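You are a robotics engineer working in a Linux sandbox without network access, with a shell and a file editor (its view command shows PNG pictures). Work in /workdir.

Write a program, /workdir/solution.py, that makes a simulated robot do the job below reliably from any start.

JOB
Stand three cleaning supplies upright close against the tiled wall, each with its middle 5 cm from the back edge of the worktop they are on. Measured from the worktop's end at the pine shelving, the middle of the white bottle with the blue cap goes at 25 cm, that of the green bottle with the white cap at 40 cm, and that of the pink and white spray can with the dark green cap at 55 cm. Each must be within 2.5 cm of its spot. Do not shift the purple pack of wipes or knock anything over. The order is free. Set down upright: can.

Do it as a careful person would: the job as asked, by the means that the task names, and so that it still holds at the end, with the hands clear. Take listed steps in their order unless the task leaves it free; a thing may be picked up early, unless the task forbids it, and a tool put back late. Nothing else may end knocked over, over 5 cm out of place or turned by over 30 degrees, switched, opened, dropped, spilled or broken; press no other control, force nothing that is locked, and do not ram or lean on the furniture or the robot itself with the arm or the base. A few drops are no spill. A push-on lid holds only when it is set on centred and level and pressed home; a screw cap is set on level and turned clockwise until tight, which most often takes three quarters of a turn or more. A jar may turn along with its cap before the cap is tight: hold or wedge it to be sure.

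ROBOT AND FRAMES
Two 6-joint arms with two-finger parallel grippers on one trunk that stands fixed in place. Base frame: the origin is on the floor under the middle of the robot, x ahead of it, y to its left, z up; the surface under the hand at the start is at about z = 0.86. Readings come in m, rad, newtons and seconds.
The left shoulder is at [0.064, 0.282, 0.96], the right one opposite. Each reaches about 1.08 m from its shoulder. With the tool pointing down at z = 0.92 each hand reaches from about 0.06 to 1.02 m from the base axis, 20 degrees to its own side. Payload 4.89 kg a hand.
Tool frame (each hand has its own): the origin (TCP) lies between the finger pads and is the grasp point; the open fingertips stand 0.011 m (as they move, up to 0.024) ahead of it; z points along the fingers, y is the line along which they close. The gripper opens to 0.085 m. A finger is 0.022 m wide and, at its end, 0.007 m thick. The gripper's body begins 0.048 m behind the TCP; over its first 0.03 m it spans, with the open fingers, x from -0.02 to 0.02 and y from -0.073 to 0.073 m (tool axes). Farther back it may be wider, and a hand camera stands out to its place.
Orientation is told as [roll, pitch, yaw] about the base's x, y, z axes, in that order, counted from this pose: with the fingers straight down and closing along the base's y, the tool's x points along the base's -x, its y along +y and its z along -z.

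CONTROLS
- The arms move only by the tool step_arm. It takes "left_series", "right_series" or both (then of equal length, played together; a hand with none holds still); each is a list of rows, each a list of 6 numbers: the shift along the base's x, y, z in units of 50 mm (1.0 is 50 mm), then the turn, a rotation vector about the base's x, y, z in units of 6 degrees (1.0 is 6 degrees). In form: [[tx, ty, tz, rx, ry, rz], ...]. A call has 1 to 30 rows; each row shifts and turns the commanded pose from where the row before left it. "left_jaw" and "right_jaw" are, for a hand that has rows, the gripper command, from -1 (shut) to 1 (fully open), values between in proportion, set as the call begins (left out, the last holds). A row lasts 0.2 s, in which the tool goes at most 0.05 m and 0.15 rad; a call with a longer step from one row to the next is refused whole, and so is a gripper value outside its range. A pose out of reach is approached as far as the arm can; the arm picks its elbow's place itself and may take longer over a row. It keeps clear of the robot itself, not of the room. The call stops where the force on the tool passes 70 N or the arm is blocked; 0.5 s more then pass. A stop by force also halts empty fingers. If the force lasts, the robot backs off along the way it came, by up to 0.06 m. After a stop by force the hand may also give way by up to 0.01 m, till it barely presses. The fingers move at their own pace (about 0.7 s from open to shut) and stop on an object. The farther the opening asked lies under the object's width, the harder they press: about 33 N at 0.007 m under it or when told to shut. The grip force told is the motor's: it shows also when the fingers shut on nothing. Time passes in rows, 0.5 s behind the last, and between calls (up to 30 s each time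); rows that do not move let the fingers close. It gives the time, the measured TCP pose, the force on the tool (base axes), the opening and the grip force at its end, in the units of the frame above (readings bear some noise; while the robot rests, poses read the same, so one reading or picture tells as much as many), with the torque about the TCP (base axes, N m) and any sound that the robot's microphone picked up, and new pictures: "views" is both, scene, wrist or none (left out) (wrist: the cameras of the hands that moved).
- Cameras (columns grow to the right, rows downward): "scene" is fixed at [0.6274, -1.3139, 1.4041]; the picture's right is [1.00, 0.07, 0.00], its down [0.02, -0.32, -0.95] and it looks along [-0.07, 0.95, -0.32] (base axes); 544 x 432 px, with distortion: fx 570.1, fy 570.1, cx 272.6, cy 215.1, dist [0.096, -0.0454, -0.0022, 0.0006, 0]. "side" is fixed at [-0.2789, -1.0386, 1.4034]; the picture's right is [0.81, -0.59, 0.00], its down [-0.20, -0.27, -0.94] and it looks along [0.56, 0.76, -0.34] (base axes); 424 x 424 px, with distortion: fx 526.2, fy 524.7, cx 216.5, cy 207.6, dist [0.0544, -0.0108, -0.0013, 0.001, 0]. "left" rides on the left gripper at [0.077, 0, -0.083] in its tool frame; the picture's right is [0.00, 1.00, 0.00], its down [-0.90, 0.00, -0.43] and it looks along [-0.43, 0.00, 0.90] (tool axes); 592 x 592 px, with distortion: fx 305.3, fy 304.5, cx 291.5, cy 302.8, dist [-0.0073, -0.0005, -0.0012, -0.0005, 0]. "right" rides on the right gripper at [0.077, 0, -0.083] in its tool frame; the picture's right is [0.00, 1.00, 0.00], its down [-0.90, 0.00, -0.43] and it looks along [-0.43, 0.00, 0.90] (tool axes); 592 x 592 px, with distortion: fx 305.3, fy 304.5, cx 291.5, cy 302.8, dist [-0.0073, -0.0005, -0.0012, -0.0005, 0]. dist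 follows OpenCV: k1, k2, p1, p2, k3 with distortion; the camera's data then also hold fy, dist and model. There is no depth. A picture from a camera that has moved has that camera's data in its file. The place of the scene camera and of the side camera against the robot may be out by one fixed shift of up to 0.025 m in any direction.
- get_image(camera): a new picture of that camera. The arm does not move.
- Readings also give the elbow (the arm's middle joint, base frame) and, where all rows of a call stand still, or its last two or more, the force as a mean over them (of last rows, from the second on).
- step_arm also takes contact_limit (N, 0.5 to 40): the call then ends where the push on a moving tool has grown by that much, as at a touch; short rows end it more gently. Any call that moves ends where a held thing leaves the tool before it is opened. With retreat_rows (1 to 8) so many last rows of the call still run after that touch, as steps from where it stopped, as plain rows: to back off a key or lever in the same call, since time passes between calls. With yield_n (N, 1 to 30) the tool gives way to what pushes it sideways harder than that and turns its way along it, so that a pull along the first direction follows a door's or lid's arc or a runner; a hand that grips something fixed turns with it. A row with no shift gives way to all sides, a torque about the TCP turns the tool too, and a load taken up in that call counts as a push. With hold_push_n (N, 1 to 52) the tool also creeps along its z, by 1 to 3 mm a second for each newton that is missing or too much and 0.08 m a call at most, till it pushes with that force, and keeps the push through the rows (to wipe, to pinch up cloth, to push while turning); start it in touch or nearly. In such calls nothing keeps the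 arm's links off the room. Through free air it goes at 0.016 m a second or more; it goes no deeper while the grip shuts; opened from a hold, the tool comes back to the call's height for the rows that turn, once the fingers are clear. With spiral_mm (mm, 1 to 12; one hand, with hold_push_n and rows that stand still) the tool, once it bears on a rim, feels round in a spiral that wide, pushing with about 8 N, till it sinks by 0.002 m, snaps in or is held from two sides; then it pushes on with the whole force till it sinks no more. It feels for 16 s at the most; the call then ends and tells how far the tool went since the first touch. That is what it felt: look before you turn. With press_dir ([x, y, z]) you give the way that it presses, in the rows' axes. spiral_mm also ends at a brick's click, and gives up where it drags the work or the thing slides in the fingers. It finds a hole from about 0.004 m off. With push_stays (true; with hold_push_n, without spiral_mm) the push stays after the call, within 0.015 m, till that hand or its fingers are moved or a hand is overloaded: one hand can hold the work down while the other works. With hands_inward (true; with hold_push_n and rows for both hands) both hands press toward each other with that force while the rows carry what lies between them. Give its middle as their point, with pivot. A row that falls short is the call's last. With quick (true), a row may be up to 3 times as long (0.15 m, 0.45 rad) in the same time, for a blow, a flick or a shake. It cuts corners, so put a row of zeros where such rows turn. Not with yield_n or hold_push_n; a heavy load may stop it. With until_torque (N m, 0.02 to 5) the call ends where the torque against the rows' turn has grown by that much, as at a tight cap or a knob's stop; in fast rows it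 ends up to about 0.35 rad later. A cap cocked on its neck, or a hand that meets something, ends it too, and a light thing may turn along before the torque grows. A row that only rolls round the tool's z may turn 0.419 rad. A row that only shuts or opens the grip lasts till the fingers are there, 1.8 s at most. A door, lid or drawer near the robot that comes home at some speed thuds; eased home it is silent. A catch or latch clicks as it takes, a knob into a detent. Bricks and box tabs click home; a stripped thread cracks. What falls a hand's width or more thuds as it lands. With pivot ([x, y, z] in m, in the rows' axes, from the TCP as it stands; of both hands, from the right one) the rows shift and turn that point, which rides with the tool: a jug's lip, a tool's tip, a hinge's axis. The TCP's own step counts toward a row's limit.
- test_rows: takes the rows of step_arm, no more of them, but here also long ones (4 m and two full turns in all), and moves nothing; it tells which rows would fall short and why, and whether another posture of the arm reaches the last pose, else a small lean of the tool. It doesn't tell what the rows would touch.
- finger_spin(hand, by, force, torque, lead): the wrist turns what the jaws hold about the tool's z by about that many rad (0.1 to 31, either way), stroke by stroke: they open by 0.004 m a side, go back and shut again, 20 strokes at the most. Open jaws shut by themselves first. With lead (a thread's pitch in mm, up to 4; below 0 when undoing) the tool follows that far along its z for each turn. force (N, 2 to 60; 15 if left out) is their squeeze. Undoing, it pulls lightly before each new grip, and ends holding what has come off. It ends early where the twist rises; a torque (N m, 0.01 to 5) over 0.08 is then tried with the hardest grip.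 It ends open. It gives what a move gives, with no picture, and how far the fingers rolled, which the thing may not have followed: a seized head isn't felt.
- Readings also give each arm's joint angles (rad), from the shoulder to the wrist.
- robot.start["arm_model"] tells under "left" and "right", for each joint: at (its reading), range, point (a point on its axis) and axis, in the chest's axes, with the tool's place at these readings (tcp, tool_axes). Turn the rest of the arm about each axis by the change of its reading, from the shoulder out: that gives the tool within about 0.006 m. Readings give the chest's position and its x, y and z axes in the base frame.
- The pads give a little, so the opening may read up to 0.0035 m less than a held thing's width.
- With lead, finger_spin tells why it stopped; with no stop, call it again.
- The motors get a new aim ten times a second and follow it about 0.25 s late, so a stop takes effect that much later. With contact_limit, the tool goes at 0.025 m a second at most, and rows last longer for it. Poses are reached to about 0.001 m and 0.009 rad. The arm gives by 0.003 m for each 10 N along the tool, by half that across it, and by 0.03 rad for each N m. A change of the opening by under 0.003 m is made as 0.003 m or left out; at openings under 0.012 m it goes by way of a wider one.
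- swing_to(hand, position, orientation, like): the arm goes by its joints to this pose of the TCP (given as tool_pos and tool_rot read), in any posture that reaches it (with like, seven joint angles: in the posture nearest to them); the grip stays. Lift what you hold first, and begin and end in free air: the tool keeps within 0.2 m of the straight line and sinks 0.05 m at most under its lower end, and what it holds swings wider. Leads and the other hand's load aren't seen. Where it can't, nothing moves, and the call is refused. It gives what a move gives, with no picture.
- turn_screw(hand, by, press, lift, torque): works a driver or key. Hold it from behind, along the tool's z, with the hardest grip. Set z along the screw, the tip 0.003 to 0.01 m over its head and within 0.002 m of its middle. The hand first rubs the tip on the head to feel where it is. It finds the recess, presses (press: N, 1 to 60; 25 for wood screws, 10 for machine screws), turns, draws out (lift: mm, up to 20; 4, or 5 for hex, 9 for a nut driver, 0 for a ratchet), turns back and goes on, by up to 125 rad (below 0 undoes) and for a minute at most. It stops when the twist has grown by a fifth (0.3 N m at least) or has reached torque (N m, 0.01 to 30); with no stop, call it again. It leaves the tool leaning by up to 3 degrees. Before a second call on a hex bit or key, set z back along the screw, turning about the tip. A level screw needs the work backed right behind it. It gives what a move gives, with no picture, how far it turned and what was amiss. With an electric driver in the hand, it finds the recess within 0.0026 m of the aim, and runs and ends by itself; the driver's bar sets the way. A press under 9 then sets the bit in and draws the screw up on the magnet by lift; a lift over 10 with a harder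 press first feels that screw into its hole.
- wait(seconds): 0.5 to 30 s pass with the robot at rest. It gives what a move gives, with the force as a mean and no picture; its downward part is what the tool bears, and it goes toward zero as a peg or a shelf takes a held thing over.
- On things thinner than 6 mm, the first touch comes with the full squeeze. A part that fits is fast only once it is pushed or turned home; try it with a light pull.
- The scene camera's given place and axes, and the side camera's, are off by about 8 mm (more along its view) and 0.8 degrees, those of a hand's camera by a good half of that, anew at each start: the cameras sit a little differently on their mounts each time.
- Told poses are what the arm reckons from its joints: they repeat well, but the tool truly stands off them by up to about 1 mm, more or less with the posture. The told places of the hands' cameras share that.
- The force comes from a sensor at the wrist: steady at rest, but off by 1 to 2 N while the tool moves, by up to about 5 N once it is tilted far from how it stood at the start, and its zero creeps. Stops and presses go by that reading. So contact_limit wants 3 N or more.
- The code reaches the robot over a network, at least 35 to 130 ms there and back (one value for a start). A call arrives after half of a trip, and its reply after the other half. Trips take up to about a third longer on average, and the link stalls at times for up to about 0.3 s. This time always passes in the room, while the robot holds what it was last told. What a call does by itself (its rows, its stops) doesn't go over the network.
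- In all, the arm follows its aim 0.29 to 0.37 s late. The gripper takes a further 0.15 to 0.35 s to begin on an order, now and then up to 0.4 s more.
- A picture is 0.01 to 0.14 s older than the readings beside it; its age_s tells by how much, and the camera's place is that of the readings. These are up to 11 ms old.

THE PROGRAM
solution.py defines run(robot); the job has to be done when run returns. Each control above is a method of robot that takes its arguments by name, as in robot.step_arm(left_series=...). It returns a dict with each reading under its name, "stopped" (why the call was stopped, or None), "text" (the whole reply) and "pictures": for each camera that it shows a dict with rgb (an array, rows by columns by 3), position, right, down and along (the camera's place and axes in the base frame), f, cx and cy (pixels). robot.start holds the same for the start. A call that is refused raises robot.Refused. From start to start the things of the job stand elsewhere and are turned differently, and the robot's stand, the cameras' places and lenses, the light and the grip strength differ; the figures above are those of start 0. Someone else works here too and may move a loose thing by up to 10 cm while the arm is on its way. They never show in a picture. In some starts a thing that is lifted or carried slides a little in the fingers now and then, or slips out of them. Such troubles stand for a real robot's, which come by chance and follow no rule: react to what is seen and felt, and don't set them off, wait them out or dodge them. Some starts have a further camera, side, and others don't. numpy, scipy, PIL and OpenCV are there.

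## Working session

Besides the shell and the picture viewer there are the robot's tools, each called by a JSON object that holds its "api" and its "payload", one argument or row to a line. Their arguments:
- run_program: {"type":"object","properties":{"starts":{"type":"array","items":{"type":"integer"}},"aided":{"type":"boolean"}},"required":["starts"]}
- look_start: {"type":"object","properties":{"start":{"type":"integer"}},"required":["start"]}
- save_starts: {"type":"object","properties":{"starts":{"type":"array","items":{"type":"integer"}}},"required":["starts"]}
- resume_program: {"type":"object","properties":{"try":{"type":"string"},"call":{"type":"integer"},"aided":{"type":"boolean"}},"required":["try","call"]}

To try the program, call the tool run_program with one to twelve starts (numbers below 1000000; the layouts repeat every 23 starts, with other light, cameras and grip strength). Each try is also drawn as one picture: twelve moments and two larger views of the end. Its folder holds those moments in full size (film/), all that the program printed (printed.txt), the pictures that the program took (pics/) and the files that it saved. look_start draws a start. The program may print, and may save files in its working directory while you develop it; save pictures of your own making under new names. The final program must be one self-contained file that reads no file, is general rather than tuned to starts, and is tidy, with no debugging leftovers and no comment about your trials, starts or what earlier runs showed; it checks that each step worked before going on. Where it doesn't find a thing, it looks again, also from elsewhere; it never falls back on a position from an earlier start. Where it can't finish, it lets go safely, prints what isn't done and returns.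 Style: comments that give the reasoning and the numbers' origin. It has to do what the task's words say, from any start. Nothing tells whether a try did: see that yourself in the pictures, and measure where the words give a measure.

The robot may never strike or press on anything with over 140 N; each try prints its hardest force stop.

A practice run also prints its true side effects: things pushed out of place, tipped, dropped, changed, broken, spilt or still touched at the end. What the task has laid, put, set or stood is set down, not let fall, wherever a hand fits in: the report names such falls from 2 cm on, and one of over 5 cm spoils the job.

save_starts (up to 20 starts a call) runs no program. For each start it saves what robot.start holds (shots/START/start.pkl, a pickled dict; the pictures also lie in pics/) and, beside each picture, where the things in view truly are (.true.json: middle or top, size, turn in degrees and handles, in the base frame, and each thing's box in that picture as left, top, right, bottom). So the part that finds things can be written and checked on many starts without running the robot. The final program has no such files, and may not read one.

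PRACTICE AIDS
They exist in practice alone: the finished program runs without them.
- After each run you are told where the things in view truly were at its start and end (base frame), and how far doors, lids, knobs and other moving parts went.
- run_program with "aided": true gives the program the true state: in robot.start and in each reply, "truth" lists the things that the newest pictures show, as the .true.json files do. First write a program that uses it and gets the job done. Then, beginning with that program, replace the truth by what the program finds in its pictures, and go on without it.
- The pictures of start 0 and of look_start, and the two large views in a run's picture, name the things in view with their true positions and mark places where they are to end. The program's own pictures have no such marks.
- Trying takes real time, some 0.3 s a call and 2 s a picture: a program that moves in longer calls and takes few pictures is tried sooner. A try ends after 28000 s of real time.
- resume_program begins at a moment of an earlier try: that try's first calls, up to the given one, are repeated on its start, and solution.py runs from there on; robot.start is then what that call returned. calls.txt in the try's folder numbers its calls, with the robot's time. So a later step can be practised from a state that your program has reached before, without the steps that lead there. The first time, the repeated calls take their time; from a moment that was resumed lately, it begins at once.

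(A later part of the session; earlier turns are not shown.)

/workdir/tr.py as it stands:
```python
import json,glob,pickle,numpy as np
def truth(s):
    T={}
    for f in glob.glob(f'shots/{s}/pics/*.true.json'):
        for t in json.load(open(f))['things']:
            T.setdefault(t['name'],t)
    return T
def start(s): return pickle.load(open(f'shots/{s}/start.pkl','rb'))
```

View /workdir/pics/b.png

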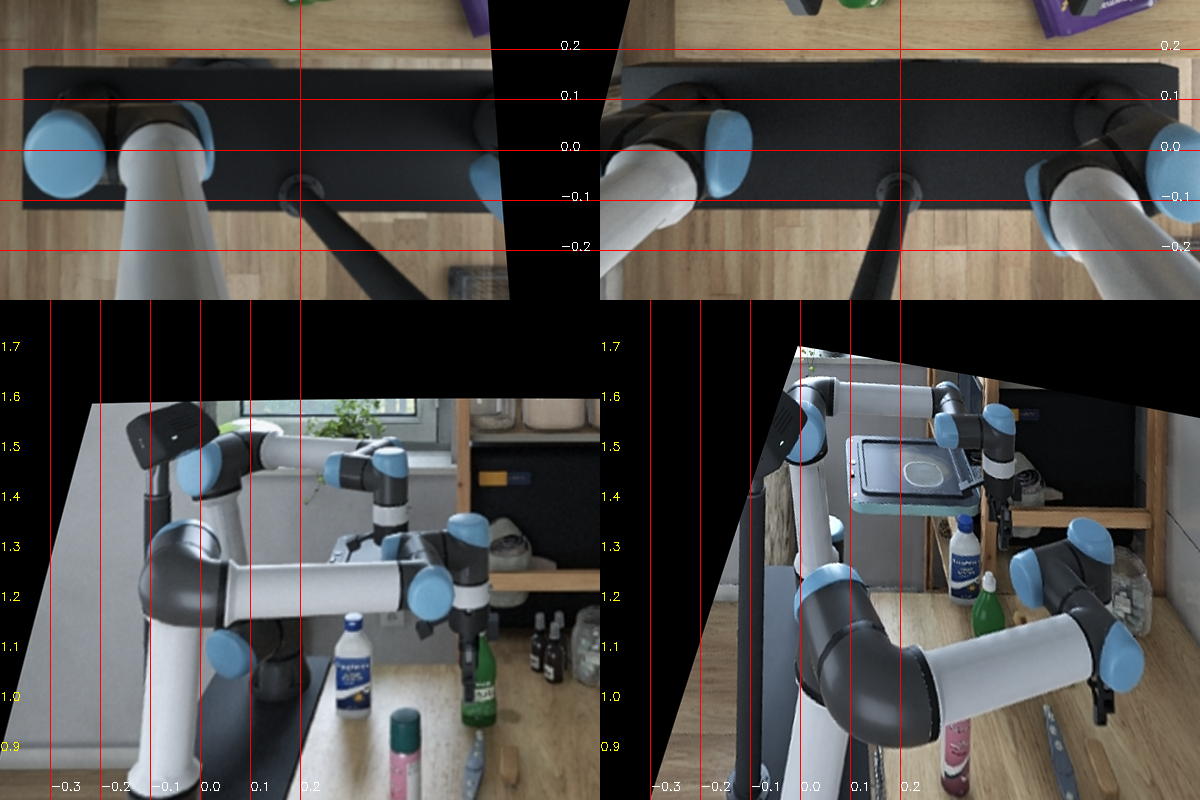

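```bash
mkdir -p /workdir/src; cd /workdir/src; cat > a_head.py <<'E'
"""Stand three cleaning supplies in a row against the tiled wall.

The hand cameras find the worktop's back edge and end, and the supplies by fitting their outlines.
Each supply is gripped by its body with the tool tilted forward (pointing straight down, the arms
don't reach the wall), carried along a path that was checked against a model of the room, lowered
until it touches, let go and measured again.

Units are metres and radians. A tool pose is (x, y, z, tilt, yaw): the fingers point `tilt` away
from straight down toward the heading `yaw`, and always close along a level line.
"""
import itertools
from dataclasses import dataclass, replace

import cv2
import numpy as np
from scipy.spatial.distance import cdist
from scipy.spatial.transform import Rotation

UP = np.array([0.0, 0.0, 1.0])
DEG = np.pi / 180
HANDS = ("left", "right")

# From the job and the robot's description.
WORKTOP_Z = 0.86
SPOT_DEPTH = 0.05
FULL_OPENING = 0.085

# The furniture's sizes, measured in hand-camera pictures. They hang on the worktop's corner at the
# wall and the shelving, which is looked for at every start.
WORKTOP_DEPTH = 0.80
SHELVING_DEPTH = 0.497
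PLATE_Z = 0.797  # the plate that the arms stand on, just in front of the worktop


class Trouble(Exception):
    """A step did not work out; the job looks again and goes on from what it then sees."""


def wrap(angle):
    return (angle + np.pi) % (2 * np.pi) - np.pi


def heading(yaw):
    return np.array([np.cos(yaw), np.sin(yaw), 0.0])


def tool_axes(pose):
    """The tool's x, y and z as the columns of a matrix, for one pose or an array of them."""
    tilt, yaw = pose[..., 3], pose[..., 4]
    st, ct, sy, cy = np.sin(tilt), np.cos(tilt), np.sin(yaw), np.cos(yaw)
    rows = [[-ct * cy, -sy, st * cy], [-ct * sy, cy, st * sy], [-st, 0 * st, -ct]]
    return np.stack([np.stack(row, -1) for row in rows], -2)


# ---------------------------------------------------------------------------------------------
# The supplies and the room
# ---------------------------------------------------------------------------------------------

@dataclass(frozen=True, eq=False)
class Supply:
    """A supply's spot and shape. A ring is (height, half of the wide side, half of the thin side),
    read off close-up pictures."""
    name: str
    spot: float  # its middle's distance from the worktop's end
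    body: tuple  # rings
    cap: tuple  # rings
    grip_height: float  # highest place where the sides are still parallel over a whole pad
    lying_grip_height: float  # where it is narrowest across, for lifting it when it lies

    @property
    def height(self):
        return self.cap[-1][0]

    def half_widths(self, height):
        rings = np.array(self.body + self.cap)
        return tuple(np.interp(height, rings[:, 0], rings[:, k]) for k in (1, 2))

    @property
    def is_round(self):
        return self.body[0][1] == self.body[0][2]


WHITE = Supply(
    "white bottle", 0.25,
    body=((0, .039, .022), (.148, .040, .023), (.172, .029, .020), (.189, .019, .019)),
    cap=((.189, .020, .020), (.215, .020, .020)),
    grip_height=0.135, lying_grip_height=0.11)
GREEN = Supply(
    "green bottle", 0.40,
    body=((0, .038, .024), (.030, .039, .025), (.062, .0345, .022), (.100, .039, .025),
          (.125, .039, .025), (.145, .034, .023), (.196, .0135, .0135)),
    cap=((.196, .015, .015), (.212, .015, .015), (.213, .0085, .0085), (.226, .0085, .0085)),
    grip_height=0.12, lying_grip_height=0.065)
CAN = Supply(
    "spray can", 0.55,
    body=((0, .0285, .0285), (.164, .0285, .0285)),
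    cap=((.164, .028, .028), (.216, .0275, .0275)),
    grip_height=0.135, lying_grip_height=0.11)
SUPPLIES = (WHITE, GREEN, CAN)


@dataclass(frozen=True, eq=False)
class Placement:
    """Where a supply is: its foot's middle, and its wide side, thin side and axis as columns."""
    supply: Supply
    foot: np.ndarray
    axes: np.ndarray

    @classmethod
    def standing(cls, supply, x, y, yaw, level=WORKTOP_Z):
        axes = np.column_stack([heading(yaw), heading(yaw + np.pi / 2), UP])
        return cls(supply, np.array([x, y, level]), axes)

    @classmethod
    def lying(cls, supply, x, y, yaw, level=WORKTOP_Z):
        """On its flat side, with its middle over (x, y) and its cap toward `yaw`."""
        middle = np.array([x, y, level + max(ring[2] for ring in supply.body)])
        axes = np.column_stack([heading(yaw + np.pi / 2), UP, heading(yaw)])
        return cls(supply, middle - heading(yaw) * supply.height / 2, axes)

    @property
    def upright(self):
        return self.axes[2, 2] > 0.9

    @property
    def yaw(self):
        way = self.axes[:, 0 if self.upright else 2]
        return np.arctan2(way[1], way[0])

    def at(self, height):
        return self.foot + height * self.axes[:, 2]

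    def spheres(self):
        """Two rows of spheres (x, y, z, radius) that fill the shape, for clearance checks."""
        heights = np.linspace(0.02, self.supply.height - 0.012, 9)
        wide, thin = self.supply.half_widths(heights)
        rows = [np.column_stack([side * (wide - thin), 0 * wide, heights]) for side in (-1, 1)]
        return np.column_stack([self.foot + np.vstack(rows) @ self.axes.T, np.tile(thin, 2)])


@dataclass(frozen=True)
class Room:
    """The worktop's corner at the wall and the shelving, and the heading that faces the wall."""
    x: float
    y: float
    yaw: float

    def local(self, points):
        """Points as (distance from the back edge, distance from the end, height over the top)."""
        offset = points - np.array([self.x, self.y, WORKTOP_Z])
        return offset @ self._axes()

    def point(self, depth, along, height=0.0):
        local = np.stack(np.broadcast_arrays(depth, along, height), -1)
        return np.array([self.x, self.y, WORKTOP_Z]) + local @ self._axes().T

    def _axes(self):
        return np.column_stack([-heading(self.yaw), heading(self.yaw - np.pi / 2), UP])

    def off_spot(self, placement):
        """How far a supply is from standing on its spot."""
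        if not placement.upright:
            return np.inf
        return np.linalg.norm(placement.foot - self.point(SPOT_DEPTH, placement.supply.spot))
E
cat > c_plan.py <<'E'


# ---------------------------------------------------------------------------------------------
# The arms' geometry and the choice of grasps and paths
# ---------------------------------------------------------------------------------------------

class Arm:
    """Closed-form inverse kinematics in the elbow-up posture, and the arm's bulk as spheres.
    The right arm is the left one's mirror image."""

    def __init__(self, start, hand):
        model = start["arm_model"][hand]
        self.hand = hand
        self.mirror = np.array([1.0, 1.0 if hand == "left" else -1.0, 1.0])
        joints = [0, 1, 3, 4, 5, 6]  # the third reading belongs to no joint
        base, shoulder, elbow, wrist, _, hub = np.array(model["point"])[joints]
        sideways = np.array(model["axis"][1])
        across = lambda link: np.linalg.norm(link - (link @ sideways) * sideways)
        self.base = (base + start["chest position"]) * self.mirror
        self.upper, self.fore = across(elbow - shoulder), across(wrist - elbow)
        self.link = across(hub - wrist)
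        self.offset = abs((hub - base) @ sideways)
        self.upper_offset = abs((shoulder - base) @ sideways)
        self.tool = np.linalg.norm(model["tcp"] - hub)
        self.limits = np.array(model["range"])[joints]

    def solve(self, poses):
        """For each pose: the joint angles, the room to the arm's limits as a length, and the
        spheres of the links (the first 8 are the shoulder and the upper arm)."""
        axes = tool_axes(poses)
        tool_x, tool_z = axes[..., 0] * self.mirror, axes[..., 2] * self.mirror
        tcp = poses[:, :3] * self.mirror
        dot = lambda a, b: (a * b).sum(-1)
        hub = tcp - self.tool * tool_z
        out = hub - self.base
        radius = np.hypot(out[:, 0], out[:, 1])
        pan = np.arctan2(out[:, 1], out[:, 0]) + np.arcsin(np.minimum(self.offset / radius, 1))
        ahead = np.column_stack([np.cos(pan), np.sin(pan), 0 * pan])
        side = np.cross(UP, ahead)
        link = np.cross(tool_z, side)
        link /= np.linalg.norm(link, axis=1, keepdims=True) + 1e-9
        wrist = hub + self.offset * side - self.link * link
        far, high = dot(wrist - self.base, ahead), wrist[:, 2] - self.base[2]
        span = np.hypot(far, high)
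        bend = np.arccos(np.clip((span ** 2 - self.upper ** 2 - self.fore ** 2)
                                 / (2 * self.upper * self.fore), -1, 1))
        lean = np.arctan2(far, high) - np.arctan2(self.fore * np.sin(bend),
                                                  self.upper + self.fore * np.cos(bend))
        pitch = lean + bend - np.arctan2(-link[:, 2], dot(link, ahead))
        swing = np.arccos(np.clip(-dot(tool_z, side), -1, 1))
        roll = np.arctan2(dot(np.cross(link, tool_x), tool_z), -dot(link, tool_x))
        angles = np.column_stack([-pan, lean, bend, pitch, swing, roll])

        # Keep off the stretched elbow, the base's axis, the wrist's singular pose and the joints'
        # ends; 1 rad counts as 0.1 m.
        to_ends = np.minimum(angles - self.limits[:, 0], self.limits[:, 1] - angles).min(axis=1)
        room = np.min([self.upper + self.fore - span - 0.005, radius - self.offset - 0.03,
                       0.1 * (np.sin(swing) - 0.3), 0.1 * (to_ends - 0.15)], axis=0)

        base = np.broadcast_to(self.base, hub.shape)
        elbow = base + self.upper * (np.sin(lean)[:, None] * ahead + np.cos(lean)[:, None] * UP)
        inward = self.upper_offset * side
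        # (from, to, radius as seen in the scene pictures, number of spheres)
        capsules = [(base - inward, elbow - inward, 0.06, 8), (elbow - 0.6 * inward, elbow, 0.06, 2),
                    (elbow, wrist, 0.042, 10), (wrist + 0.015 * side, hub - self.link * link, 0.047, 5),
                    (hub - self.link * link, hub + 0.015 * link, 0.047, 4),
                    (hub - 0.015 * tool_z, tcp - 0.14 * tool_z, 0.045, 4)]
        centres = np.concatenate([np.linspace(a, b, n, axis=1) for a, b, _, n in capsules], axis=1)
        radii = np.repeat([c[2] for c in capsules], [c[3] for c in capsules])
        return angles, room, with_radii(centres * self.mirror, radii)


def with_radii(centres, radii):
    return np.concatenate([centres, np.broadcast_to(radii, centres.shape[:-1])[..., None]], -1)


def hand_spheres(opening):
    """The gripper and its camera in the tool's frame, from the sizes in the robot's description."""
    spheres = [(0, 0, -0.095, 0.04), (0.077, 0, -0.095, 0.032), (0.045, 0, -0.115, 0.03)]
    for side in (-1, 1):
        spheres += [(x, side * (opening / 2 + 0.003), z, 0.005)
                    for x in (-0.006, 0.006) for z in (0.014, -0.005)]
        spheres += [(0, side * (opening / 2 + 0.009), -0.026, 0.013),
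                    (0, side * (opening / 2 + 0.012), -0.045, 0.016),
                    (0, side * (opening / 4 + 0.031), -0.07, 0.021)]
    return np.array(spheres)


def carried(spheres, poses):
    """Spheres given in the tool's frame, at each of the poses."""
    centres = poses[:, None, :3] + np.einsum("nij,kj->nki", tool_axes(poses), spheres[:, :3])
    return with_radii(centres, spheres[:, 3])


def sphere_gap(a, b):
    a, b = a.reshape(-1, 4), b.reshape(-1, 4)
    return (cdist(a[:, :3], b[:, :3]) - a[:, 3:] - b[:, 3]).min() if len(b) else np.inf


def box_gap(spheres, low, high):
    beyond = np.maximum(np.array(low) - spheres[..., :3], spheres[..., :3] - np.array(high))
    distance = np.linalg.norm(np.maximum(beyond, 0), axis=-1) + np.minimum(beyond.max(axis=-1), 0)
    return (distance - spheres[..., 3]).min()


def sample_path(path, step=0.02):
    """Poses along straight legs between waypoints; a turn counts by its sweep at the wrist."""
    poses = [np.array(path[:1], float)]
    for a, b in zip(path, path[1:]):
        count = int(max(np.linalg.norm(b[:3] - a[:3]), 0.25 * np.linalg.norm(b[3:] - a[3:])) / step)
        poses.append(np.linspace(a, b, count + 2)[1:])
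    return np.vstack(poses)


def shifted(pose, shift):
    return pose + np.r_[shift, 0, 0]


@dataclass(frozen=True, eq=False)
class Grasp:
    """How a supply sits in the hand: the TCP is `height` over its foot and `back` short of its
    axis, and the tool is tilted by `tilt` when the supply is upright."""
    supply: Supply
    height: float
    back: float
    tilt: float
    across_wide: bool = False

    @property
    def width(self):
        return 2 * self.supply.half_widths(self.height)[0 if self.across_wide else 1]

    def in_tool(self):
        axis = -np.array([np.sin(self.tilt), 0, np.cos(self.tilt)])
        away = np.array([-np.cos(self.tilt), 0, np.sin(self.tilt)])
        wide = np.cross(axis, away) if self.across_wide else away
        axes = np.column_stack([wide, np.cross(axis, wide), axis])
        return Placement(self.supply, self.back * away - self.height * axis, axes)

    def pose(self, foot, yaw, lying=False):
        """The tool's pose that has the supply's foot at `foot`, upright or with its cap to `yaw`."""
        pose = np.array([0, 0, 0, self.tilt - lying * np.pi / 2, yaw])
        return shifted(pose, foot - tool_axes(pose) @ self.in_tool().foot)


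@dataclass(frozen=True, eq=False)
class Transfer:
    """A planned move of one supply: the hand, its grasp, and where it is set down."""
    hand: str
    grasp: Grasp
    opening: float
    pick: np.ndarray
    foot: np.ndarray
    merit: float


# Heights over the worktop. Sponges, mugs and brushes, up to LOW_THINGS tall, may be anywhere. Glass
# jugs and jars hardly show in a picture, so the back of the worktop to both sides of the row of
# spots counts as filled up to TALL_THINGS.
LOW_THINGS = 0.10
TALL_THINGS = 0.23
HOVER = 0.025  # of a supply's foot, where the feeling for the worktop begins
AMPLE_GAP = 0.03  # more clearance than this is worth nothing more
LEAST_GAP = 0.003
FAR = 5.0


class Planner:
    """Chooses grasps and paths by their clearance from the room, the supplies and the robot."""

    # The robot's camera mast, measured in the scene pictures.
    MAST = np.array([(-0.085, 0, z, 0.03) for z in np.arange(0.8, 1.45, 0.04)] + [(-0.06, 0, 1.52, 0.12)])
    SOLIDS = [((-FAR, -FAR, -FAR), (0, FAR, FAR)),  # wall
              ((-FAR, -FAR, -FAR), (SHELVING_DEPTH, 0, FAR)),  # shelving
              ((-FAR, -FAR, 0.08), (0.86, -0.09, 0.22)),  # the open door that juts out of it
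              ((-FAR, -FAR, -FAR), (0.35, WHITE.spot - 0.115, TALL_THINGS - 0.04)),
              ((-FAR, CAN.spot + 0.13, -FAR), (0.35, FAR, TALL_THINGS))]

    def __init__(self, arms, room, hand_poses, placements):
        self.arms, self.room, self.hand_poses, self.placements = arms, room, hand_poses, placements

    def gap(self, hand, path, opening=FULL_OPENING, grasp=None, ignore=None, landing=False):
        """The least clearance along a path. `ignore` is the supply that the hand goes for; when
        `landing`, the hand and its load may come down among the low things."""
        arm, poses = self.arms[hand], sample_path(path)
        angles, room, links = arm.solve(poses)
        if room.min() < 0 or np.abs(np.diff(angles, axis=0)).max(initial=0) > 0.4:
            return min(room.min(), -0.001)
        gripper = carried(hand_spheres(opening), poses)
        load = carried(grasp.in_tool().spheres(), poses) if grasp else gripper[:, :0]
        everything = np.concatenate([links, gripper, load], axis=1)
        local = lambda spheres: with_radii(self.room.local(spheres[..., :3]), spheres[..., 3])

        other = HANDS[hand == "left"]
        other_pose = self.hand_poses[other][None]
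        robot = np.vstack([self.MAST, self.arms[other].solve(other_pose)[2][0],
                           carried(hand_spheres(FULL_OPENING), other_pose)[0]])
        supplies = np.vstack([np.zeros((0, 4))] + [
            p.spheres() for s, p in self.placements.items() if s is not ignore])
        stand = np.array([(*(arm.base * arm.mirror - UP * drop), 0.075) for drop in (0, 0.06, 0.12)])
        outer = everything[:, 20:]  # from the wrist on
        to_own_arm = (np.linalg.norm(outer[:, :, None, :3] - links[:, None, :8, :3], axis=-1)
                      - outer[:, :, None, 3] - links[:, None, :8, 3]).min()
        robot_parts = everything[:, :everything.shape[1] - load.shape[1]]
        among_low = links if landing else everything
        # The robot holds its parts some 0.03 m apart by itself, so they get that much more.
        gaps = [room.min(), sphere_gap(everything, robot) - 0.03, to_own_arm - 0.02,
                sphere_gap(outer, stand) - 0.02, sphere_gap(everything, supplies),
                box_gap(local(among_low), (-FAR, 0, -FAR), (WORKTOP_DEPTH, FAR, LOW_THINGS)),
                box_gap(local(robot_parts), (-FAR, 0, -FAR), (WORKTOP_DEPTH, FAR, 0)) + 0.015 * landing,
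                box_gap(local(robot_parts), *self.SOLIDS[0])]
        gaps += [box_gap(local(robot_parts if landing else everything), *box) for box in self.SOLIDS[1:]]
        return min(AMPLE_GAP, *gaps)

    def best_path(self, hand, paths, **kwargs):
        """Of the paths, the one with the best balance of clearance and shortness, and its merit."""
        best = None, -np.inf
        for path in sorted(paths, key=path_length):
            cost = 0.01 * path_length(path)
            if AMPLE_GAP - cost <= best[1]:
                break
            gap = self.gap(hand, path, **kwargs)
            if gap >= LEAST_GAP and gap - cost > best[1]:
                best = path, gap - cost
        return best

    def route(self, hand, start, goal):
        """A path for the empty hand: straight, or over everything, or by way of the arm's front."""
        paths = [[start, goal]]
        for height in (0.33, 0.42):
            up, over = (np.r_[p[:2], max(p[2], WORKTOP_Z + height), p[3:]] for p in (start, goal))
            front = np.array([0.38, 0.2 * self.arms[hand].mirror[1], WORKTOP_Z + height, 10 * DEG, 0])
            for via in ([up], [over], [up, over], [front], [up, front], [front, over], [up, front, over]):
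                paths.append([start, *via, goal])
        # The way out of a tight place can't be wider than the place itself.
        return self.best_path(hand, paths)[0]

    def approach(self, pick, placement):
        """The pose over a supply from which the hand goes straight down around it."""
        top = placement.at(placement.supply.height)[2] if placement.upright else WORKTOP_Z + 0.14
        return np.r_[pick[:2], top + 0.055, pick[3:]]

    def withdrawal(self, place, supply):
        """From a supply just set down: back until the fingertips are clear of it, then up."""
        back = shifted(place, -0.09 * heading(place[4]) + 0.045 * UP)
        return [place, back, np.r_[back[:2] - 0.06 * heading(place[4])[:2], WORKTOP_Z + 0.30, back[3:]]]

    def picks(self, hand, placement):
        """The workable ways to take a supply, as (merit, grasp, opening, pose), best first."""
        supply, lying = placement.supply, not placement.upright
        if lying:
            grasps = [(Grasp(supply, supply.lying_grip_height, 0.004, tilt * DEG, True), abs(tilt - 65))
                      for tilt in (58, 65, 75, 85)]
            yaws, openings = [(placement.yaw, 0)], [FULL_OPENING]
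        else:
            # Held 10 mm short of its axis, it stays clear of the gripper's body at these tilts.
            grasps = [(Grasp(supply, supply.grip_height, 0.010, tilt * DEG), abs(tilt - 55))
                      for tilt in (48, 55, 63)]
            if supply.is_round:
                yaws = [(yaw * DEG, 0) for yaw in range(-120, 121, 20)]
            else:  # fingers that are somewhat askew turn a bottle square as they shut
                yaws = [(placement.yaw + flip + skew * DEG, abs(skew))
                        for flip in (0, np.pi) for skew in (0, -12, 12, -24, 24)]
            openings = [FULL_OPENING, grasps[0][0].width + 0.022]
        found = []
        for (grasp, odd_tilt), (yaw, skew), opening in itertools.product(grasps, yaws, openings):
            for yaw in {wrap(yaw), wrap(yaw) - 2 * np.pi * np.sign(wrap(yaw))}:
                pick = grasp.pose(placement.foot, yaw, lying)
                gap = self.gap(hand, [self.approach(pick, placement), pick], opening,
                               ignore=supply, landing=True) if abs(yaw) < 1.5 * np.pi else -1
                if gap >= LEAST_GAP:
                    cost = (2e-4 * odd_tilt + 5e-4 * skew + 0.003 * abs(yaw)
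                            + 0.4 * (FULL_OPENING - opening))
                    found.append((gap - cost, grasp, opening, pick))
        return sorted(found, key=lambda entry: -entry[0])

    def places(self, hand, grasp, foot):
        """The workable poses to set a supply down at `foot`, as (merit, pose), best first."""
        found = []
        for yaw in self.room.yaw + np.arange(-60, 61, 10) * DEG:
            place = grasp.pose(foot, yaw)
            path = self.lead_in(place)[::-1] + self.withdrawal(place, grasp.supply)
            gap = self.gap(hand, path, ignore=grasp.supply, landing=True)
            if gap >= LEAST_GAP:
                slack = min(self.arms[hand].solve(place[None])[1][0], 0.06)
                found.append((gap + 0.2 * slack - 0.003 * abs(yaw - self.room.yaw), place))
        return sorted(found, key=lambda entry: -entry[0])

    def lead_in(self, place):
        """From a set-down pose backward: over it, then up to the carrying height. Near the wall
        that is a slope, because the arm's reach shrinks with height."""
        away = max(0.13 - self.room.local(place[:3])[0], 0) * heading(self.room.yaw)
        return [shifted(place, HOVER * UP), shifted(place, (LOW_THINGS + 0.035) * UP - away)]

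    def carry(self, hand, grasp, start, foot):
        """The best path for the loaded hand from `start` to the head of the lead-in, with the
        set-down pose and a merit."""
        best = None, None, -np.inf
        held = lambda pose: carried(grasp.in_tool().spheres(), pose[None])[0]
        for merit, place in self.places(hand, grasp, foot)[:4]:
            end = self.lead_in(place)[1]
            paths = []
            for height in (LOW_THINGS + 0.035, 0.265):
                low = min(np.min(held(start)[:, 2] - held(start)[:, 3]), WORKTOP_Z + height)
                up = shifted(start, (WORKTOP_Z + height - low) * UP)
                level = place[2] + height
                depth, along, _ = self.room.local(up[:3])
                end_along = self.room.local(end[:3])[1]
                corners = [[], [(0.3, end_along)], [(depth, end_along)], [(0.3, along), (0.3, end_along)],
                           [(depth, along + 0.12), (0.3, end_along)], [(0.3, end_along + 0.12)],
                           [(0.3, end_along - 0.12)]]
                for corner in corners:
                    via = [np.r_[self.room.point(*c)[:2], level, end[3:]] for c in corner]
                    paths.append([up, *via, end])
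            clear = [[start, *p] for p in paths
                     if self.gap(hand, [start, p[0]], grasp.width, grasp, grasp.supply, True) >= LEAST_GAP]
            path, path_merit = self.best_path(hand, [p[1:] for p in clear], opening=grasp.width,
                                              grasp=grasp, ignore=grasp.supply)
            if path is not None and merit + path_merit > best[2]:
                best = [start, *path], place, merit + path_merit
        return best

    def transfer(self, placement, foot, hands=HANDS):
        """The best way to stand a supply at `foot`, or None."""
        best = None
        for hand in hands:
            for merit, grasp, opening, pick in self.picks(hand, placement)[:4]:
                path, _, carry_merit = self.carry(hand, grasp, pick, foot)
                if path is None or (best and merit + carry_merit <= best.merit):
                    continue
                if self.route(hand, self.hand_poses[hand], self.approach(pick, placement)):
                    best = Transfer(hand, grasp, opening, pick, foot, merit + carry_merit)
        return best


def path_length(path):
    legs = np.diff(path, axis=0)
    return np.linalg.norm(legs[:, :3], axis=1).sum() + 0.1 * np.linalg.norm(legs[:, 3:], axis=1).sum()
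E
cd ..; cat > tplan.py <<'E'
import sys,time
exec(open('src/a_head.py').read()+open('src/c_plan.py').read())
from tr import *
N={WHITE:'cream cleaner',GREEN:'washing-up liquid',CAN:'air freshener can'}
PARK={'left':np.array([.27,.42,1.34,0,0]),'right':np.array([.30,-.5,1.34,0,0])}
for s in map(int,sys.argv[1:]):
    T=truth(s); st=start(s); w=T['kitchen unit worktop']['top']; room=Room(w[0]+.4,w[1]+.65,0)
    pl={}
    for u,n in N.items():
        t=T[n]; c=t['centre']
        pl[u]=Placement.standing(u,c[0],c[1],0) if t['tilt']<45 else Placement.lying(u,c[0],c[1],(t['yaw']-90)*DEG,.86 if c[2]>.86 else .797)
    arms={h:Arm(st,h) for h in HANDS}
    todo=list(SUPPLIES)
    while todo:
        P=Planner(arms,room,PARK,pl); t0=time.time()
        r=[(P.transfer(pl[u],room.point(.054,u.spot)),u) for u in todo]; ok=[x for x in r if x[0]]
        if not ok: print(s,'FAIL',[u.name for u in todo]); break
        t,u=max(ok,key=lambda x:x[0].merit)
        path,place,m=P.carry(t.hand,t.grasp,t.pick,t.foot)
        print(s,u.name[:5],t.hand[0],'tilt %d yaw %d open %.3f place %d n%d lift %.2f merit %.3f pickgap %.3f pathgap %.3f  %.1fs'%(t.grasp.tilt/DEG,t.pick[4]/DEG,t.opening,place[4]/DEG,len(path),path[1][2]-path[0][2],t.merit,P.gap(t.hand,[P.approach(t.pick,pl[u]),t.pick],t.opening,ignore=u,landing=True),P.gap(t.hand,path[1:],t.grasp.width,t.grasp,u),time.time()-t0),[x[1].name[:5] for x in r if not x[0]])
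        pl[u]=Placement.standing(u,*t.foot[:2],place[4]); todo.remove(u)
E
(python3 tplan.py $(seq 0 11) > /tmp/p1 2>&1 & python3 tplan.py $(seq 12 22) > /tmp/p2 2>&1; wait); cat /tmp/p1 /tmp/p2
```

```text
0 FAIL ['white bottle', 'green bottle', 'spray can']
1 FAIL ['white bottle', 'green bottle', 'spray can']
2 FAIL ['white bottle', 'green bottle', 'spray can']
3 FAIL ['white bottle', 'green bottle', 'spray can']
4 spray r tilt 55 yaw -119 open 0.085 place -59 n4 lift 0.14 merit 0.047 pickgap 0.025 pathgap 0.026  1.8s ['white', 'green']
4 FAIL ['white bottle', 'green bottle']
5 FAIL ['white bottle', 'green bottle', 'spray can']
6 FAIL ['white bottle', 'green bottle', 'spray can']
7 FAIL ['white bottle', 'green bottle', 'spray can']
8 spray r tilt 55 yaw -119 open 0.085 place -59 n4 lift 0.27 merit 0.052 pickgap 0.030 pathgap 0.026  1.7s ['white', 'green']
8 FAIL ['white bottle', 'green bottle']
9 spray r tilt 55 yaw -100 open 0.085 place -59 n3 lift 0.14 merit 0.055 pickgap 0.030 pathgap 0.026  1.3s ['white', 'green']
9 FAIL ['white bottle', 'green bottle']
10 FAIL ['white bottle', 'green bottle', 'spray can']
11 FAIL ['white bottle', 'green bottle', 'spray can']
12 FAIL ['white bottle', 'green bottle', 'spray can']
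13 FAIL ['white bottle', 'green bottle', 'spray can']
14 FAIL ['white bottle', 'green bottle', 'spray can']
15 FAIL ['white bottle', 'green bottle', 'spray can']
16 FAIL ['white bottle', 'green bottle', 'spray can']
17 FAIL ['white bottle', 'green bottle', 'spray can']
18 spray r tilt 55 yaw -59 open 0.085 place -59 n3 lift 0.14 merit 0.050 pickgap 0.024 pathgap 0.026  1.7s ['white', 'green']
18 FAIL ['white bottle', 'green bottle']
19 FAIL ['white bottle', 'green bottle', 'spray can']
20 FAIL ['white bottle', 'green bottle', 'spray can']
21 FAIL ['white bottle', 'green bottle', 'spray can']
22 FAIL ['white bottle', 'green bottle', 'spray can']
```

```bash
cd /workdir; cat > tdbg.py <<'E'
import sys,time
exec(open('src/a_head.py').read()+open('src/c_plan.py').read().replace("        return min(AMPLE_GAP, *gaps)","        self.g=np.round(gaps,3)\n        return min(AMPLE_GAP, *gaps)"))
from tr import *
N={WHITE:'cream cleaner',GREEN:'washing-up liquid',CAN:'air freshener can'}
PARK={'left':np.array([.27,.42,1.34,0,0]),'right':np.array([.30,-.5,1.34,0,0])}
s=0
T=truth(s); st=start(s); w=T['kitchen unit worktop']['top']; room=Room(w[0]+.4,w[1]+.65,0)
pl={u:Placement.standing(u,*T[n]['centre'][:2],0) for u,n in N.items()}
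arms={h:Arm(st,h) for h in HANDS}; print(vars(arms['left']))
P=Planner(arms,room,PARK,pl)
print(arms['left'].solve(np.array([[.35,.2,1.45,60*DEG,30*DEG]]))[:2])
for u in SUPPLIES:
  for h in HANDS:
    g=Grasp(u,u.grip_height,.01,55*DEG); pick=g.pose(pl[u].foot,0); P.g=None
    print(u.name,h,pick,P.gap(h,[P.approach(pick,pl[u]),pick],ignore=u,landing=True),P.g)
    print('  picks',len(P.picks(h,pl[u])),'places',len(P.places(h,g,room.point(.054,u.spot))),'route',P.route(h,PARK[h],P.approach(pick,pl[u])) is not None)
E
python3 tdbg.py
```

```text
{'hand': 'left', 'mirror': array([1., 1., 1.]), 'base': array([0.0599, 0.4199, 0.96  ]), 'upper': np.float64(0.4250044963470409), 'fore': np.float64(0.39207542858403893), 'link': np.float64(0.14138240214263276), 'offset': np.float64(0.13402695), 'upper_offset': np.float64(0.13796123999999998), 'tool': np.float64(0.14210007037295933), 'limits': array([[-2.96706,  2.96706],
       [-1.65806,  1.95477],
       [ 0.03491,  2.86234],
       [-1.15192,  4.76475],
       [-2.96706,  2.96706],
       [-3.05433,  3.05433]])}
(array([[ 0.58260985, -0.44987084,  1.78472348,  1.99482006,  2.45629742,
         0.78422387]]), array([0.03329016]))
white bottle left [0.527      0.163      0.995      0.95993109 0.        ] -0.044286922168632045 [ 0.04   0.122  0.162  0.188  0.075 -0.044  0.071  0.444  0.087  0.109
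  0.108  0.404]
  picks 0 places 0 route False
white bottle right [0.527      0.163      0.995      0.95993109 0.        ] -0.02907136631642558 [ 0.05   0.099  0.265  0.424 -0.029 -0.029  0.086  0.444  0.162  0.251
  0.108  0.283]
  picks 24 places 0 route False
green bottle left [0.311      0.037      0.98       0.95993109 0.        ] -0.039618776271470466 [ 0.026  0.079  0.122  0.136  0.104 -0.04   0.075  0.66   0.263  0.175
  0.352  0.413]
  picks 38 places 0 route False
green bottle right [0.311      0.037      0.98       0.95993109 0.        ] -0.031968319110905016 [ 0.042  0.07   0.173  0.204  0.104 -0.032  0.083  0.66   0.352  0.377
  0.358  0.361]
  picks 32 places 0 route False
spray can left [ 0.437      -0.073       0.995       0.95993109  0.        ] -0.05582244809653275 [ 0.049  0.084  0.228  0.297 -0.056 -0.028  0.087  0.534  0.257  0.176
  0.273  0.246]
  picks 44 places 0 route False
spray can right [ 0.437      -0.073       0.995       0.95993109  0.        ] -0.037952839487260345 [ 0.037  0.104  0.157  0.179  0.037 -0.038  0.077  0.534  0.41   0.487
  0.341  0.246]
  picks 54 places 0 route False
```

```bash
cd /workdir; python3 - <<'E'
p='src/c_plan.py'; s=open(p).read()
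s=s.replace('''        base, shoulder, elbow, wrist, _, hub = np.array(model["point"])[joints]
        sideways = np.array(model["axis"][1])
''','''        base, shoulder, elbow, wrist, knee, flange = np.array(model["point"])[joints]
        _, sideways, _, _, link, _ = np.array(model["axis"])[joints]
        hub = knee + ((flange - knee) @ link) * link  # where the last two axes cross
''').replace("across = lambda link: np.linalg.norm(link - (link @ sideways) * sideways)","across = lambda v: np.linalg.norm(v - (v @ sideways) * sideways)")
open(p,'w').write(s)
E
(python3 tplan.py $(seq 0 11) > /tmp/p1 2>&1 & python3 tplan.py $(seq 12 22) > /tmp/p2 2>&1; wait); cat /tmp/p1 /tmp/p2
```

```text
0 FAIL ['white bottle', 'green bottle', 'spray can']
1 FAIL ['white bottle', 'green bottle', 'spray can']
2 FAIL ['white bottle', 'green bottle', 'spray can']
3 FAIL ['white bottle', 'green bottle', 'spray can']
4 green r tilt 55 yaw 0 open 0.085 place 0 n3 lift 0.14 merit 0.096 pickgap 0.030 pathgap 0.030  4.0s []
4 spray r tilt 55 yaw -100 open 0.085 place -29 n4 lift 0.14 merit 0.073 pickgap 0.029 pathgap 0.026  2.7s []
4 white r tilt 55 yaw 0 open 0.085 place 29 n3 lift 0.14 merit 0.073 pickgap 0.027 pathgap 0.030  1.1s []
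5 FAIL ['white bottle', 'green bottle', 'spray can']
6 FAIL ['white bottle', 'green bottle', 'spray can']
7 FAIL ['white bottle', 'green bottle', 'spray can']
8 green r tilt 48 yaw -11 open 0.085 place 0 n3 lift 0.14 merit 0.085 pickgap 0.027 pathgap 0.030  3.9s []
8 spray r tilt 55 yaw -80 open 0.085 place -29 n4 lift 0.27 merit 0.076 pickgap 0.030 pathgap 0.026  2.8s []
8 white r tilt 55 yaw 24 open 0.085 place 29 n3 lift 0.14 merit 0.062 pickgap 0.030 pathgap 0.030  1.1s []
9 spray r tilt 55 yaw -59 open 0.085 place -29 n3 lift 0.14 merit 0.078 pickgap 0.029 pathgap 0.026  2.6s ['green']
9 white r tilt 55 yaw 0 open 0.085 place 29 n3 lift 0.14 merit 0.075 pickgap 0.030 pathgap 0.030  1.5s ['green']
9 FAIL ['green bottle']
10 FAIL ['white bottle', 'green bottle', 'spray can']
11 FAIL ['white bottle', 'green bottle', 'spray can']
12 green l tilt 48 yaw 0 open 0.085 place 0 n3 lift 0.14 merit 0.082 pickgap 0.018 pathgap 0.030  2.9s ['white']
12 spray l tilt 55 yaw 0 open 0.085 place -29 n3 lift 0.14 merit 0.068 pickgap 0.030 pathgap 0.026  3.0s ['white']
12 FAIL ['white bottle']
13 FAIL ['white bottle', 'green bottle', 'spray can']
14 FAIL ['white bottle', 'green bottle', 'spray can']
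15 FAIL ['white bottle', 'green bottle', 'spray can']
16 white l tilt 48 yaw 0 open 0.085 place 29 n3 lift 0.14 merit 0.081 pickgap 0.030 pathgap 0.030  3.3s []
16 green r tilt 55 yaw 0 open 0.085 place 0 n5 lift 0.14 merit 0.073 pickgap 0.030 pathgap 0.027  3.2s []
16 spray l tilt 55 yaw 0 open 0.085 place -29 n3 lift 0.14 merit 0.068 pickgap 0.030 pathgap 0.026  2.3s []
17 FAIL ['white bottle', 'green bottle', 'spray can']
18 green r tilt 55 yaw 11 open 0.085 place 0 n4 lift 0.14 merit 0.086 pickgap 0.028 pathgap 0.030  3.5s []
18 spray r tilt 55 yaw 20 open 0.085 place -29 n3 lift 0.14 merit 0.079 pickgap 0.030 pathgap 0.026  2.7s []
18 white r tilt 55 yaw 11 open 0.068 place 29 n4 lift 0.27 merit 0.062 pickgap 0.029 pathgap 0.030  1.9s []
19 FAIL ['white bottle', 'green bottle', 'spray can']
20 FAIL ['white bottle', 'green bottle', 'spray can']
21 FAIL ['white bottle', 'green bottle', 'spray can']
22 FAIL ['white bottle', 'green bottle', 'spray can']
```

```bash
cd /workdir; cat >> tdbg.py <<'E'
for h in HANDS:
    print(P.gap(h,[PARK[h],PARK[h]]),P.g)
    g=Grasp(GREEN,.12,.01,55*DEG); place=g.pose(room.point(.054,.4),0)
    print(P.gap(h,P.lead_in(place)[::-1] + P.withdrawal(place, g.supply),ignore=GREEN,landing=True),P.g)
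    print(P.gap(h,[P.lead_in(place)[1]],grasp=g,ignore=GREEN),P.g)
E
python3 tdbg.py | tail -n +7
```

```text
(array([[ 0.84600757, -0.31281754,  1.42391903,  1.44432017,  2.58404878,
         1.18349955]]), array([0.02291036]))
white bottle left [0.527      0.163      0.995      0.95993109 0.        ] 0.03 [0.032 0.116 0.141 0.16  0.082 0.047 0.109 0.444 0.132 0.116 0.108 0.404]
  picks 28 places 3 route False
white bottle right [0.527      0.163      0.995      0.95993109 0.        ] -0.026973129516257403 [ 0.045  0.076  0.265  0.421 -0.027  0.062  0.109  0.444  0.162  0.251
  0.108  0.333]
  picks 10 places 4 route False
green bottle left [0.311      0.037      0.98       0.95993109 0.        ] 0.03 [0.031 0.084 0.139 0.156 0.104 0.055 0.094 0.66  0.314 0.172 0.358 0.413]
  picks 52 places 2 route False
green bottle right [0.311      0.037      0.98       0.95993109 0.        ] 0.03 [0.036 0.048 0.189 0.228 0.104 0.055 0.094 0.66  0.352 0.377 0.358 0.413]
  picks 50 places 5 route False
spray can left [ 0.437      -0.073       0.995       0.95993109  0.        ] -0.01862188449669827 [ 0.044  0.075  0.231  0.302 -0.019  0.064  0.109  0.534  0.3    0.175
  0.327  0.246]
  picks 46 places 2 route False
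spray can right [ 0.437      -0.073       0.995       0.95993109  0.        ] 0.03 [0.036 0.106 0.152 0.173 0.037 0.054 0.109 0.534 0.41  0.487 0.341 0.246]
  picks 78 places 3 route False
-0.016953339974760617 [ 0.046  0.054  0.221  0.322  0.232 -0.017  0.049  0.662  0.165  0.113
  0.433  0.714]
0.009985737357314752 [0.063 0.161 0.265 0.505 0.01  0.032 0.094 0.044 0.094 0.167 0.045 0.207]
0.03 [0.064 0.184 0.265 0.555 0.082 0.03  0.15  0.11  0.118 0.169 0.115 0.215]
-0.03520664126352141 [ 0.07   0.068  0.238  0.336  0.293 -0.035  0.043  0.634  0.675  0.664
  0.691  0.405]
0.03 [0.063 0.161 0.265 0.502 0.065 0.032 0.094 0.044 0.327 0.417 0.192 0.05 ]
0.03 [0.064 0.185 0.265 0.552 0.125 0.03  0.15  0.11  0.327 0.423 0.213 0.099]
```

```bash
cd /workdir; python3 - <<'E'
p='src/c_plan.py'; s=open(p).read()
s=s.replace("among_low = links if landing else everything","among_low = (links if landing else everything)[:, 3:]  # the shoulder can't be lifted")
open(p,'w').write(s)
E
sed -i 's/np.array(\[.30,-.5,1.34,0,0\])/np.array([.30,-.45,1.34,0,0])/; s/np.array(\[.27,.42,1.34,0,0\])/np.array([.27,.38,1.34,0,0])/' tplan.py tdbg.py
(python3 tplan.py $(seq 0 11) > /tmp/p1 2>&1 & python3 tplan.py $(seq 12 22) > /tmp/p2 2>&1; wait); cat /tmp/p1 /tmp/p2
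```

```text
0 green r tilt 55 yaw 0 open 0.085 place 0 n3 lift 0.14 merit 0.096 pickgap 0.030 pathgap 0.030  5.0s []
0 white l tilt 48 yaw 0 open 0.085 place 29 n3 lift 0.14 merit 0.081 pickgap 0.030 pathgap 0.030  3.4s []
0 spray l tilt 55 yaw 0 open 0.085 place -20 n3 lift 0.14 merit 0.080 pickgap 0.030 pathgap 0.026  3.0s []
1 green r tilt 48 yaw 0 open 0.085 place 0 n3 lift 0.14 merit 0.095 pickgap 0.030 pathgap 0.030  3.7s []
1 spray l tilt 55 yaw -40 open 0.085 place -20 n3 lift 0.14 merit 0.077 pickgap 0.030 pathgap 0.026  4.0s []
1 white r tilt 55 yaw 11 open 0.085 place 20 n5 lift 0.14 merit 0.079 pickgap 0.030 pathgap 0.030  2.0s []
2 green r tilt 55 yaw 11 open 0.085 place 0 n3 lift 0.14 merit 0.091 pickgap 0.030 pathgap 0.030  4.6s []
2 spray r tilt 55 yaw 20 open 0.085 place -29 n3 lift 0.14 merit 0.074 pickgap 0.030 pathgap 0.026  3.8s []
2 white r tilt 55 yaw 180 open 0.085 place 20 n4 lift 0.14 merit 0.069 pickgap 0.030 pathgap 0.027  2.0s []
3 green l tilt 55 yaw 0 open 0.085 place 0 n3 lift 0.14 merit 0.097 pickgap 0.030 pathgap 0.030  5.1s ['white']
3 spray l tilt 55 yaw 59 open 0.085 place -20 n3 lift 0.14 merit 0.086 pickgap 0.030 pathgap 0.026  3.6s ['white']
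3 white l tilt 58 yaw -110 open 0.085 place 29 n3 lift 0.20 merit 0.046 pickgap 0.030 pathgap 0.014  0.6s []
4 green r tilt 55 yaw 0 open 0.085 place 0 n3 lift 0.14 merit 0.096 pickgap 0.030 pathgap 0.030  3.8s []
4 spray r tilt 55 yaw 59 open 0.085 place -29 n4 lift 0.14 merit 0.075 pickgap 0.029 pathgap 0.026  2.7s []
4 white r tilt 55 yaw 0 open 0.085 place 29 n3 lift 0.14 merit 0.073 pickgap 0.027 pathgap 0.030  1.0s []
5 green l tilt 48 yaw 24 open 0.085 place 0 n3 lift 0.14 merit 0.071 pickgap 0.020 pathgap 0.030  3.3s []
5 spray l tilt 55 yaw -40 open 0.085 place -29 n3 lift 0.14 merit 0.079 pickgap 0.030 pathgap 0.026  3.3s []
5 white l tilt 48 yaw 24 open 0.085 place 29 n3 lift 0.14 merit 0.062 pickgap 0.024 pathgap 0.030  1.1s []
6 green r tilt 48 yaw 0 open 0.085 place 0 n3 lift 0.14 merit 0.097 pickgap 0.030 pathgap 0.030  4.1s []
6 spray r tilt 55 yaw -40 open 0.085 place -29 n3 lift 0.14 merit 0.073 pickgap 0.029 pathgap 0.026  2.9s []
6 white r tilt 55 yaw 180 open 0.085 place 20 n4 lift 0.14 merit 0.067 pickgap 0.028 pathgap 0.027  1.9s []
7 white l tilt 48 yaw 0 open 0.085 place 29 n3 lift 0.14 merit 0.079 pickgap 0.030 pathgap 0.030  6.2s []
7 green r tilt 48 yaw -11 open 0.085 place 0 n4 lift 0.14 merit 0.085 pickgap 0.028 pathgap 0.030  5.2s []
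7 spray l tilt 55 yaw 0 open 0.085 place -20 n3 lift 0.14 merit 0.079 pickgap 0.030 pathgap 0.026  3.0s []
8 green r tilt 48 yaw -11 open 0.085 place 0 n3 lift 0.14 merit 0.085 pickgap 0.027 pathgap 0.030  3.4s []
8 spray r tilt 55 yaw 40 open 0.085 place -29 n4 lift 0.27 merit 0.077 pickgap 0.029 pathgap 0.026  2.6s []
8 white r tilt 55 yaw 11 open 0.085 place 29 n3 lift 0.14 merit 0.065 pickgap 0.026 pathgap 0.030  1.0s []
9 spray r tilt 55 yaw -59 open 0.085 place -29 n3 lift 0.14 merit 0.078 pickgap 0.029 pathgap 0.026  2.5s ['green']
9 white r tilt 55 yaw 0 open 0.085 place 29 n3 lift 0.14 merit 0.075 pickgap 0.030 pathgap 0.030  1.4s ['green']
9 FAIL ['green bottle']
10 green r tilt 48 yaw -11 open 0.085 place 0 n4 lift 0.14 merit 0.071 pickgap 0.023 pathgap 0.021  4.1s []
10 spray r tilt 55 yaw -20 open 0.085 place -29 n3 lift 0.14 merit 0.073 pickgap 0.029 pathgap 0.026  3.0s []
10 white r tilt 55 yaw 180 open 0.085 place 20 n3 lift 0.14 merit 0.069 pickgap 0.030 pathgap 0.027  1.7s []
11 green l tilt 48 yaw 24 open 0.085 place 0 n3 lift 0.14 merit 0.082 pickgap 0.030 pathgap 0.030  4.1s ['white']
11 spray l tilt 55 yaw 0 open 0.085 place -20 n3 lift 0.14 merit 0.078 pickgap 0.030 pathgap 0.026  3.4s ['white']
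11 FAIL ['white bottle']
12 green l tilt 48 yaw 0 open 0.085 place 0 n3 lift 0.14 merit 0.082 pickgap 0.018 pathgap 0.030  2.8s ['white']
12 spray l tilt 55 yaw 0 open 0.085 place -29 n3 lift 0.14 merit 0.068 pickgap 0.030 pathgap 0.026  2.8s ['white']
12 FAIL ['white bottle']
13 spray l tilt 55 yaw 40 open 0.085 place 0 n3 lift 0.14 merit 0.090 pickgap 0.030 pathgap 0.026  3.5s ['white']
13 green l tilt 48 yaw 155 open 0.085 place 0 n3 lift 0.14 merit 0.056 pickgap 0.022 pathgap 0.022  2.2s ['white']
13 white l tilt 48 yaw 24 open 0.085 place 29 n4 lift 0.27 merit 0.058 pickgap 0.014 pathgap 0.030  1.2s []
14 white r tilt 55 yaw 155 open 0.085 place 20 n4 lift 0.14 merit 0.068 pickgap 0.027 pathgap 0.027  4.2s []
14 spray r tilt 55 yaw 40 open 0.085 place -29 n3 lift 0.14 merit 0.078 pickgap 0.030 pathgap 0.026  3.3s []
14 green r tilt 48 yaw 180 open 0.085 place 0 n3 lift 0.14 merit 0.082 pickgap 0.030 pathgap 0.030  1.8s []
15 white r tilt 48 yaw 0 open 0.085 place 29 n3 lift 0.14 merit 0.085 pickgap 0.030 pathgap 0.030  4.8s []
15 green l tilt 55 yaw -24 open 0.085 place 0 n4 lift 0.14 merit 0.082 pickgap 0.030 pathgap 0.030  3.8s []
15 spray r tilt 55 yaw -20 open 0.085 place -29 n3 lift 0.14 merit 0.082 pickgap 0.030 pathgap 0.026  1.7s []
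16 white l tilt 48 yaw 0 open 0.085 place 29 n3 lift 0.14 merit 0.081 pickgap 0.030 pathgap 0.030  3.5s []
16 green l tilt 55 yaw 0 open 0.085 place 0 n4 lift 0.14 merit 0.075 pickgap 0.030 pathgap 0.010  3.4s []
16 spray l tilt 55 yaw 0 open 0.085 place -29 n3 lift 0.14 merit 0.068 pickgap 0.030 pathgap 0.026  2.2s []
17 spray r tilt 55 yaw -59 open 0.085 place -29 n3 lift 0.14 merit 0.079 pickgap 0.030 pathgap 0.026  4.4s []
17 green r tilt 48 yaw 155 open 0.085 place 0 n3 lift 0.14 merit 0.073 pickgap 0.030 pathgap 0.030  3.0s []
17 white r tilt 55 yaw 180 open 0.085 place 20 n3 lift 0.14 merit 0.079 pickgap 0.030 pathgap 0.027  2.3s []
18 green r tilt 55 yaw 11 open 0.085 place 0 n4 lift 0.14 merit 0.086 pickgap 0.028 pathgap 0.030  3.4s []
18 spray r tilt 55 yaw 0 open 0.085 place -29 n3 lift 0.14 merit 0.080 pickgap 0.030 pathgap 0.026  2.6s []
18 white r tilt 55 yaw 11 open 0.068 place 29 n5 lift 0.14 merit 0.061 pickgap 0.029 pathgap 0.030  1.7s []
19 spray r tilt 55 yaw 40 open 0.085 place -29 n3 lift 0.14 merit 0.071 pickgap 0.030 pathgap 0.026  2.4s ['white']
19 green r tilt 48 yaw 24 open 0.085 place 0 n3 lift 0.14 merit 0.069 pickgap 0.029 pathgap 0.018  2.2s ['white']
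19 white l tilt 48 yaw 24 open 0.085 place 29 n4 lift 0.27 merit 0.027 pickgap 0.006 pathgap 0.015  1.2s []
20 green l tilt 55 yaw 0 open 0.085 place 0 n3 lift 0.14 merit 0.096 pickgap 0.030 pathgap 0.030  4.4s []
20 spray l tilt 48 yaw -119 open 0.085 place -20 n3 lift 0.27 merit 0.078 pickgap 0.030 pathgap 0.026  3.5s []
20 white l tilt 48 yaw 11 open 0.085 place 29 n3 lift 0.14 merit 0.071 pickgap 0.027 pathgap 0.030  1.1s []
21 white r tilt 55 yaw 0 open 0.085 place 20 n3 lift 0.14 merit 0.091 pickgap 0.030 pathgap 0.030  3.4s ['green']
21 spray r tilt 55 yaw -59 open 0.085 place -29 n3 lift 0.14 merit 0.079 pickgap 0.030 pathgap 0.026  2.4s ['green']
21 FAIL ['green bottle']
22 green r tilt 55 yaw 11 open 0.085 place 0 n3 lift 0.14 merit 0.090 pickgap 0.030 pathgap 0.030  5.1s []
22 spray l tilt 55 yaw 0 open 0.085 place -20 n3 lift 0.14 merit 0.088 pickgap 0.030 pathgap 0.026  3.8s []
22 white r tilt 55 yaw 11 open 0.085 place 29 n3 lift 0.14 merit 0.055 pickgap 0.030 pathgap 0.030  1.1s []
```

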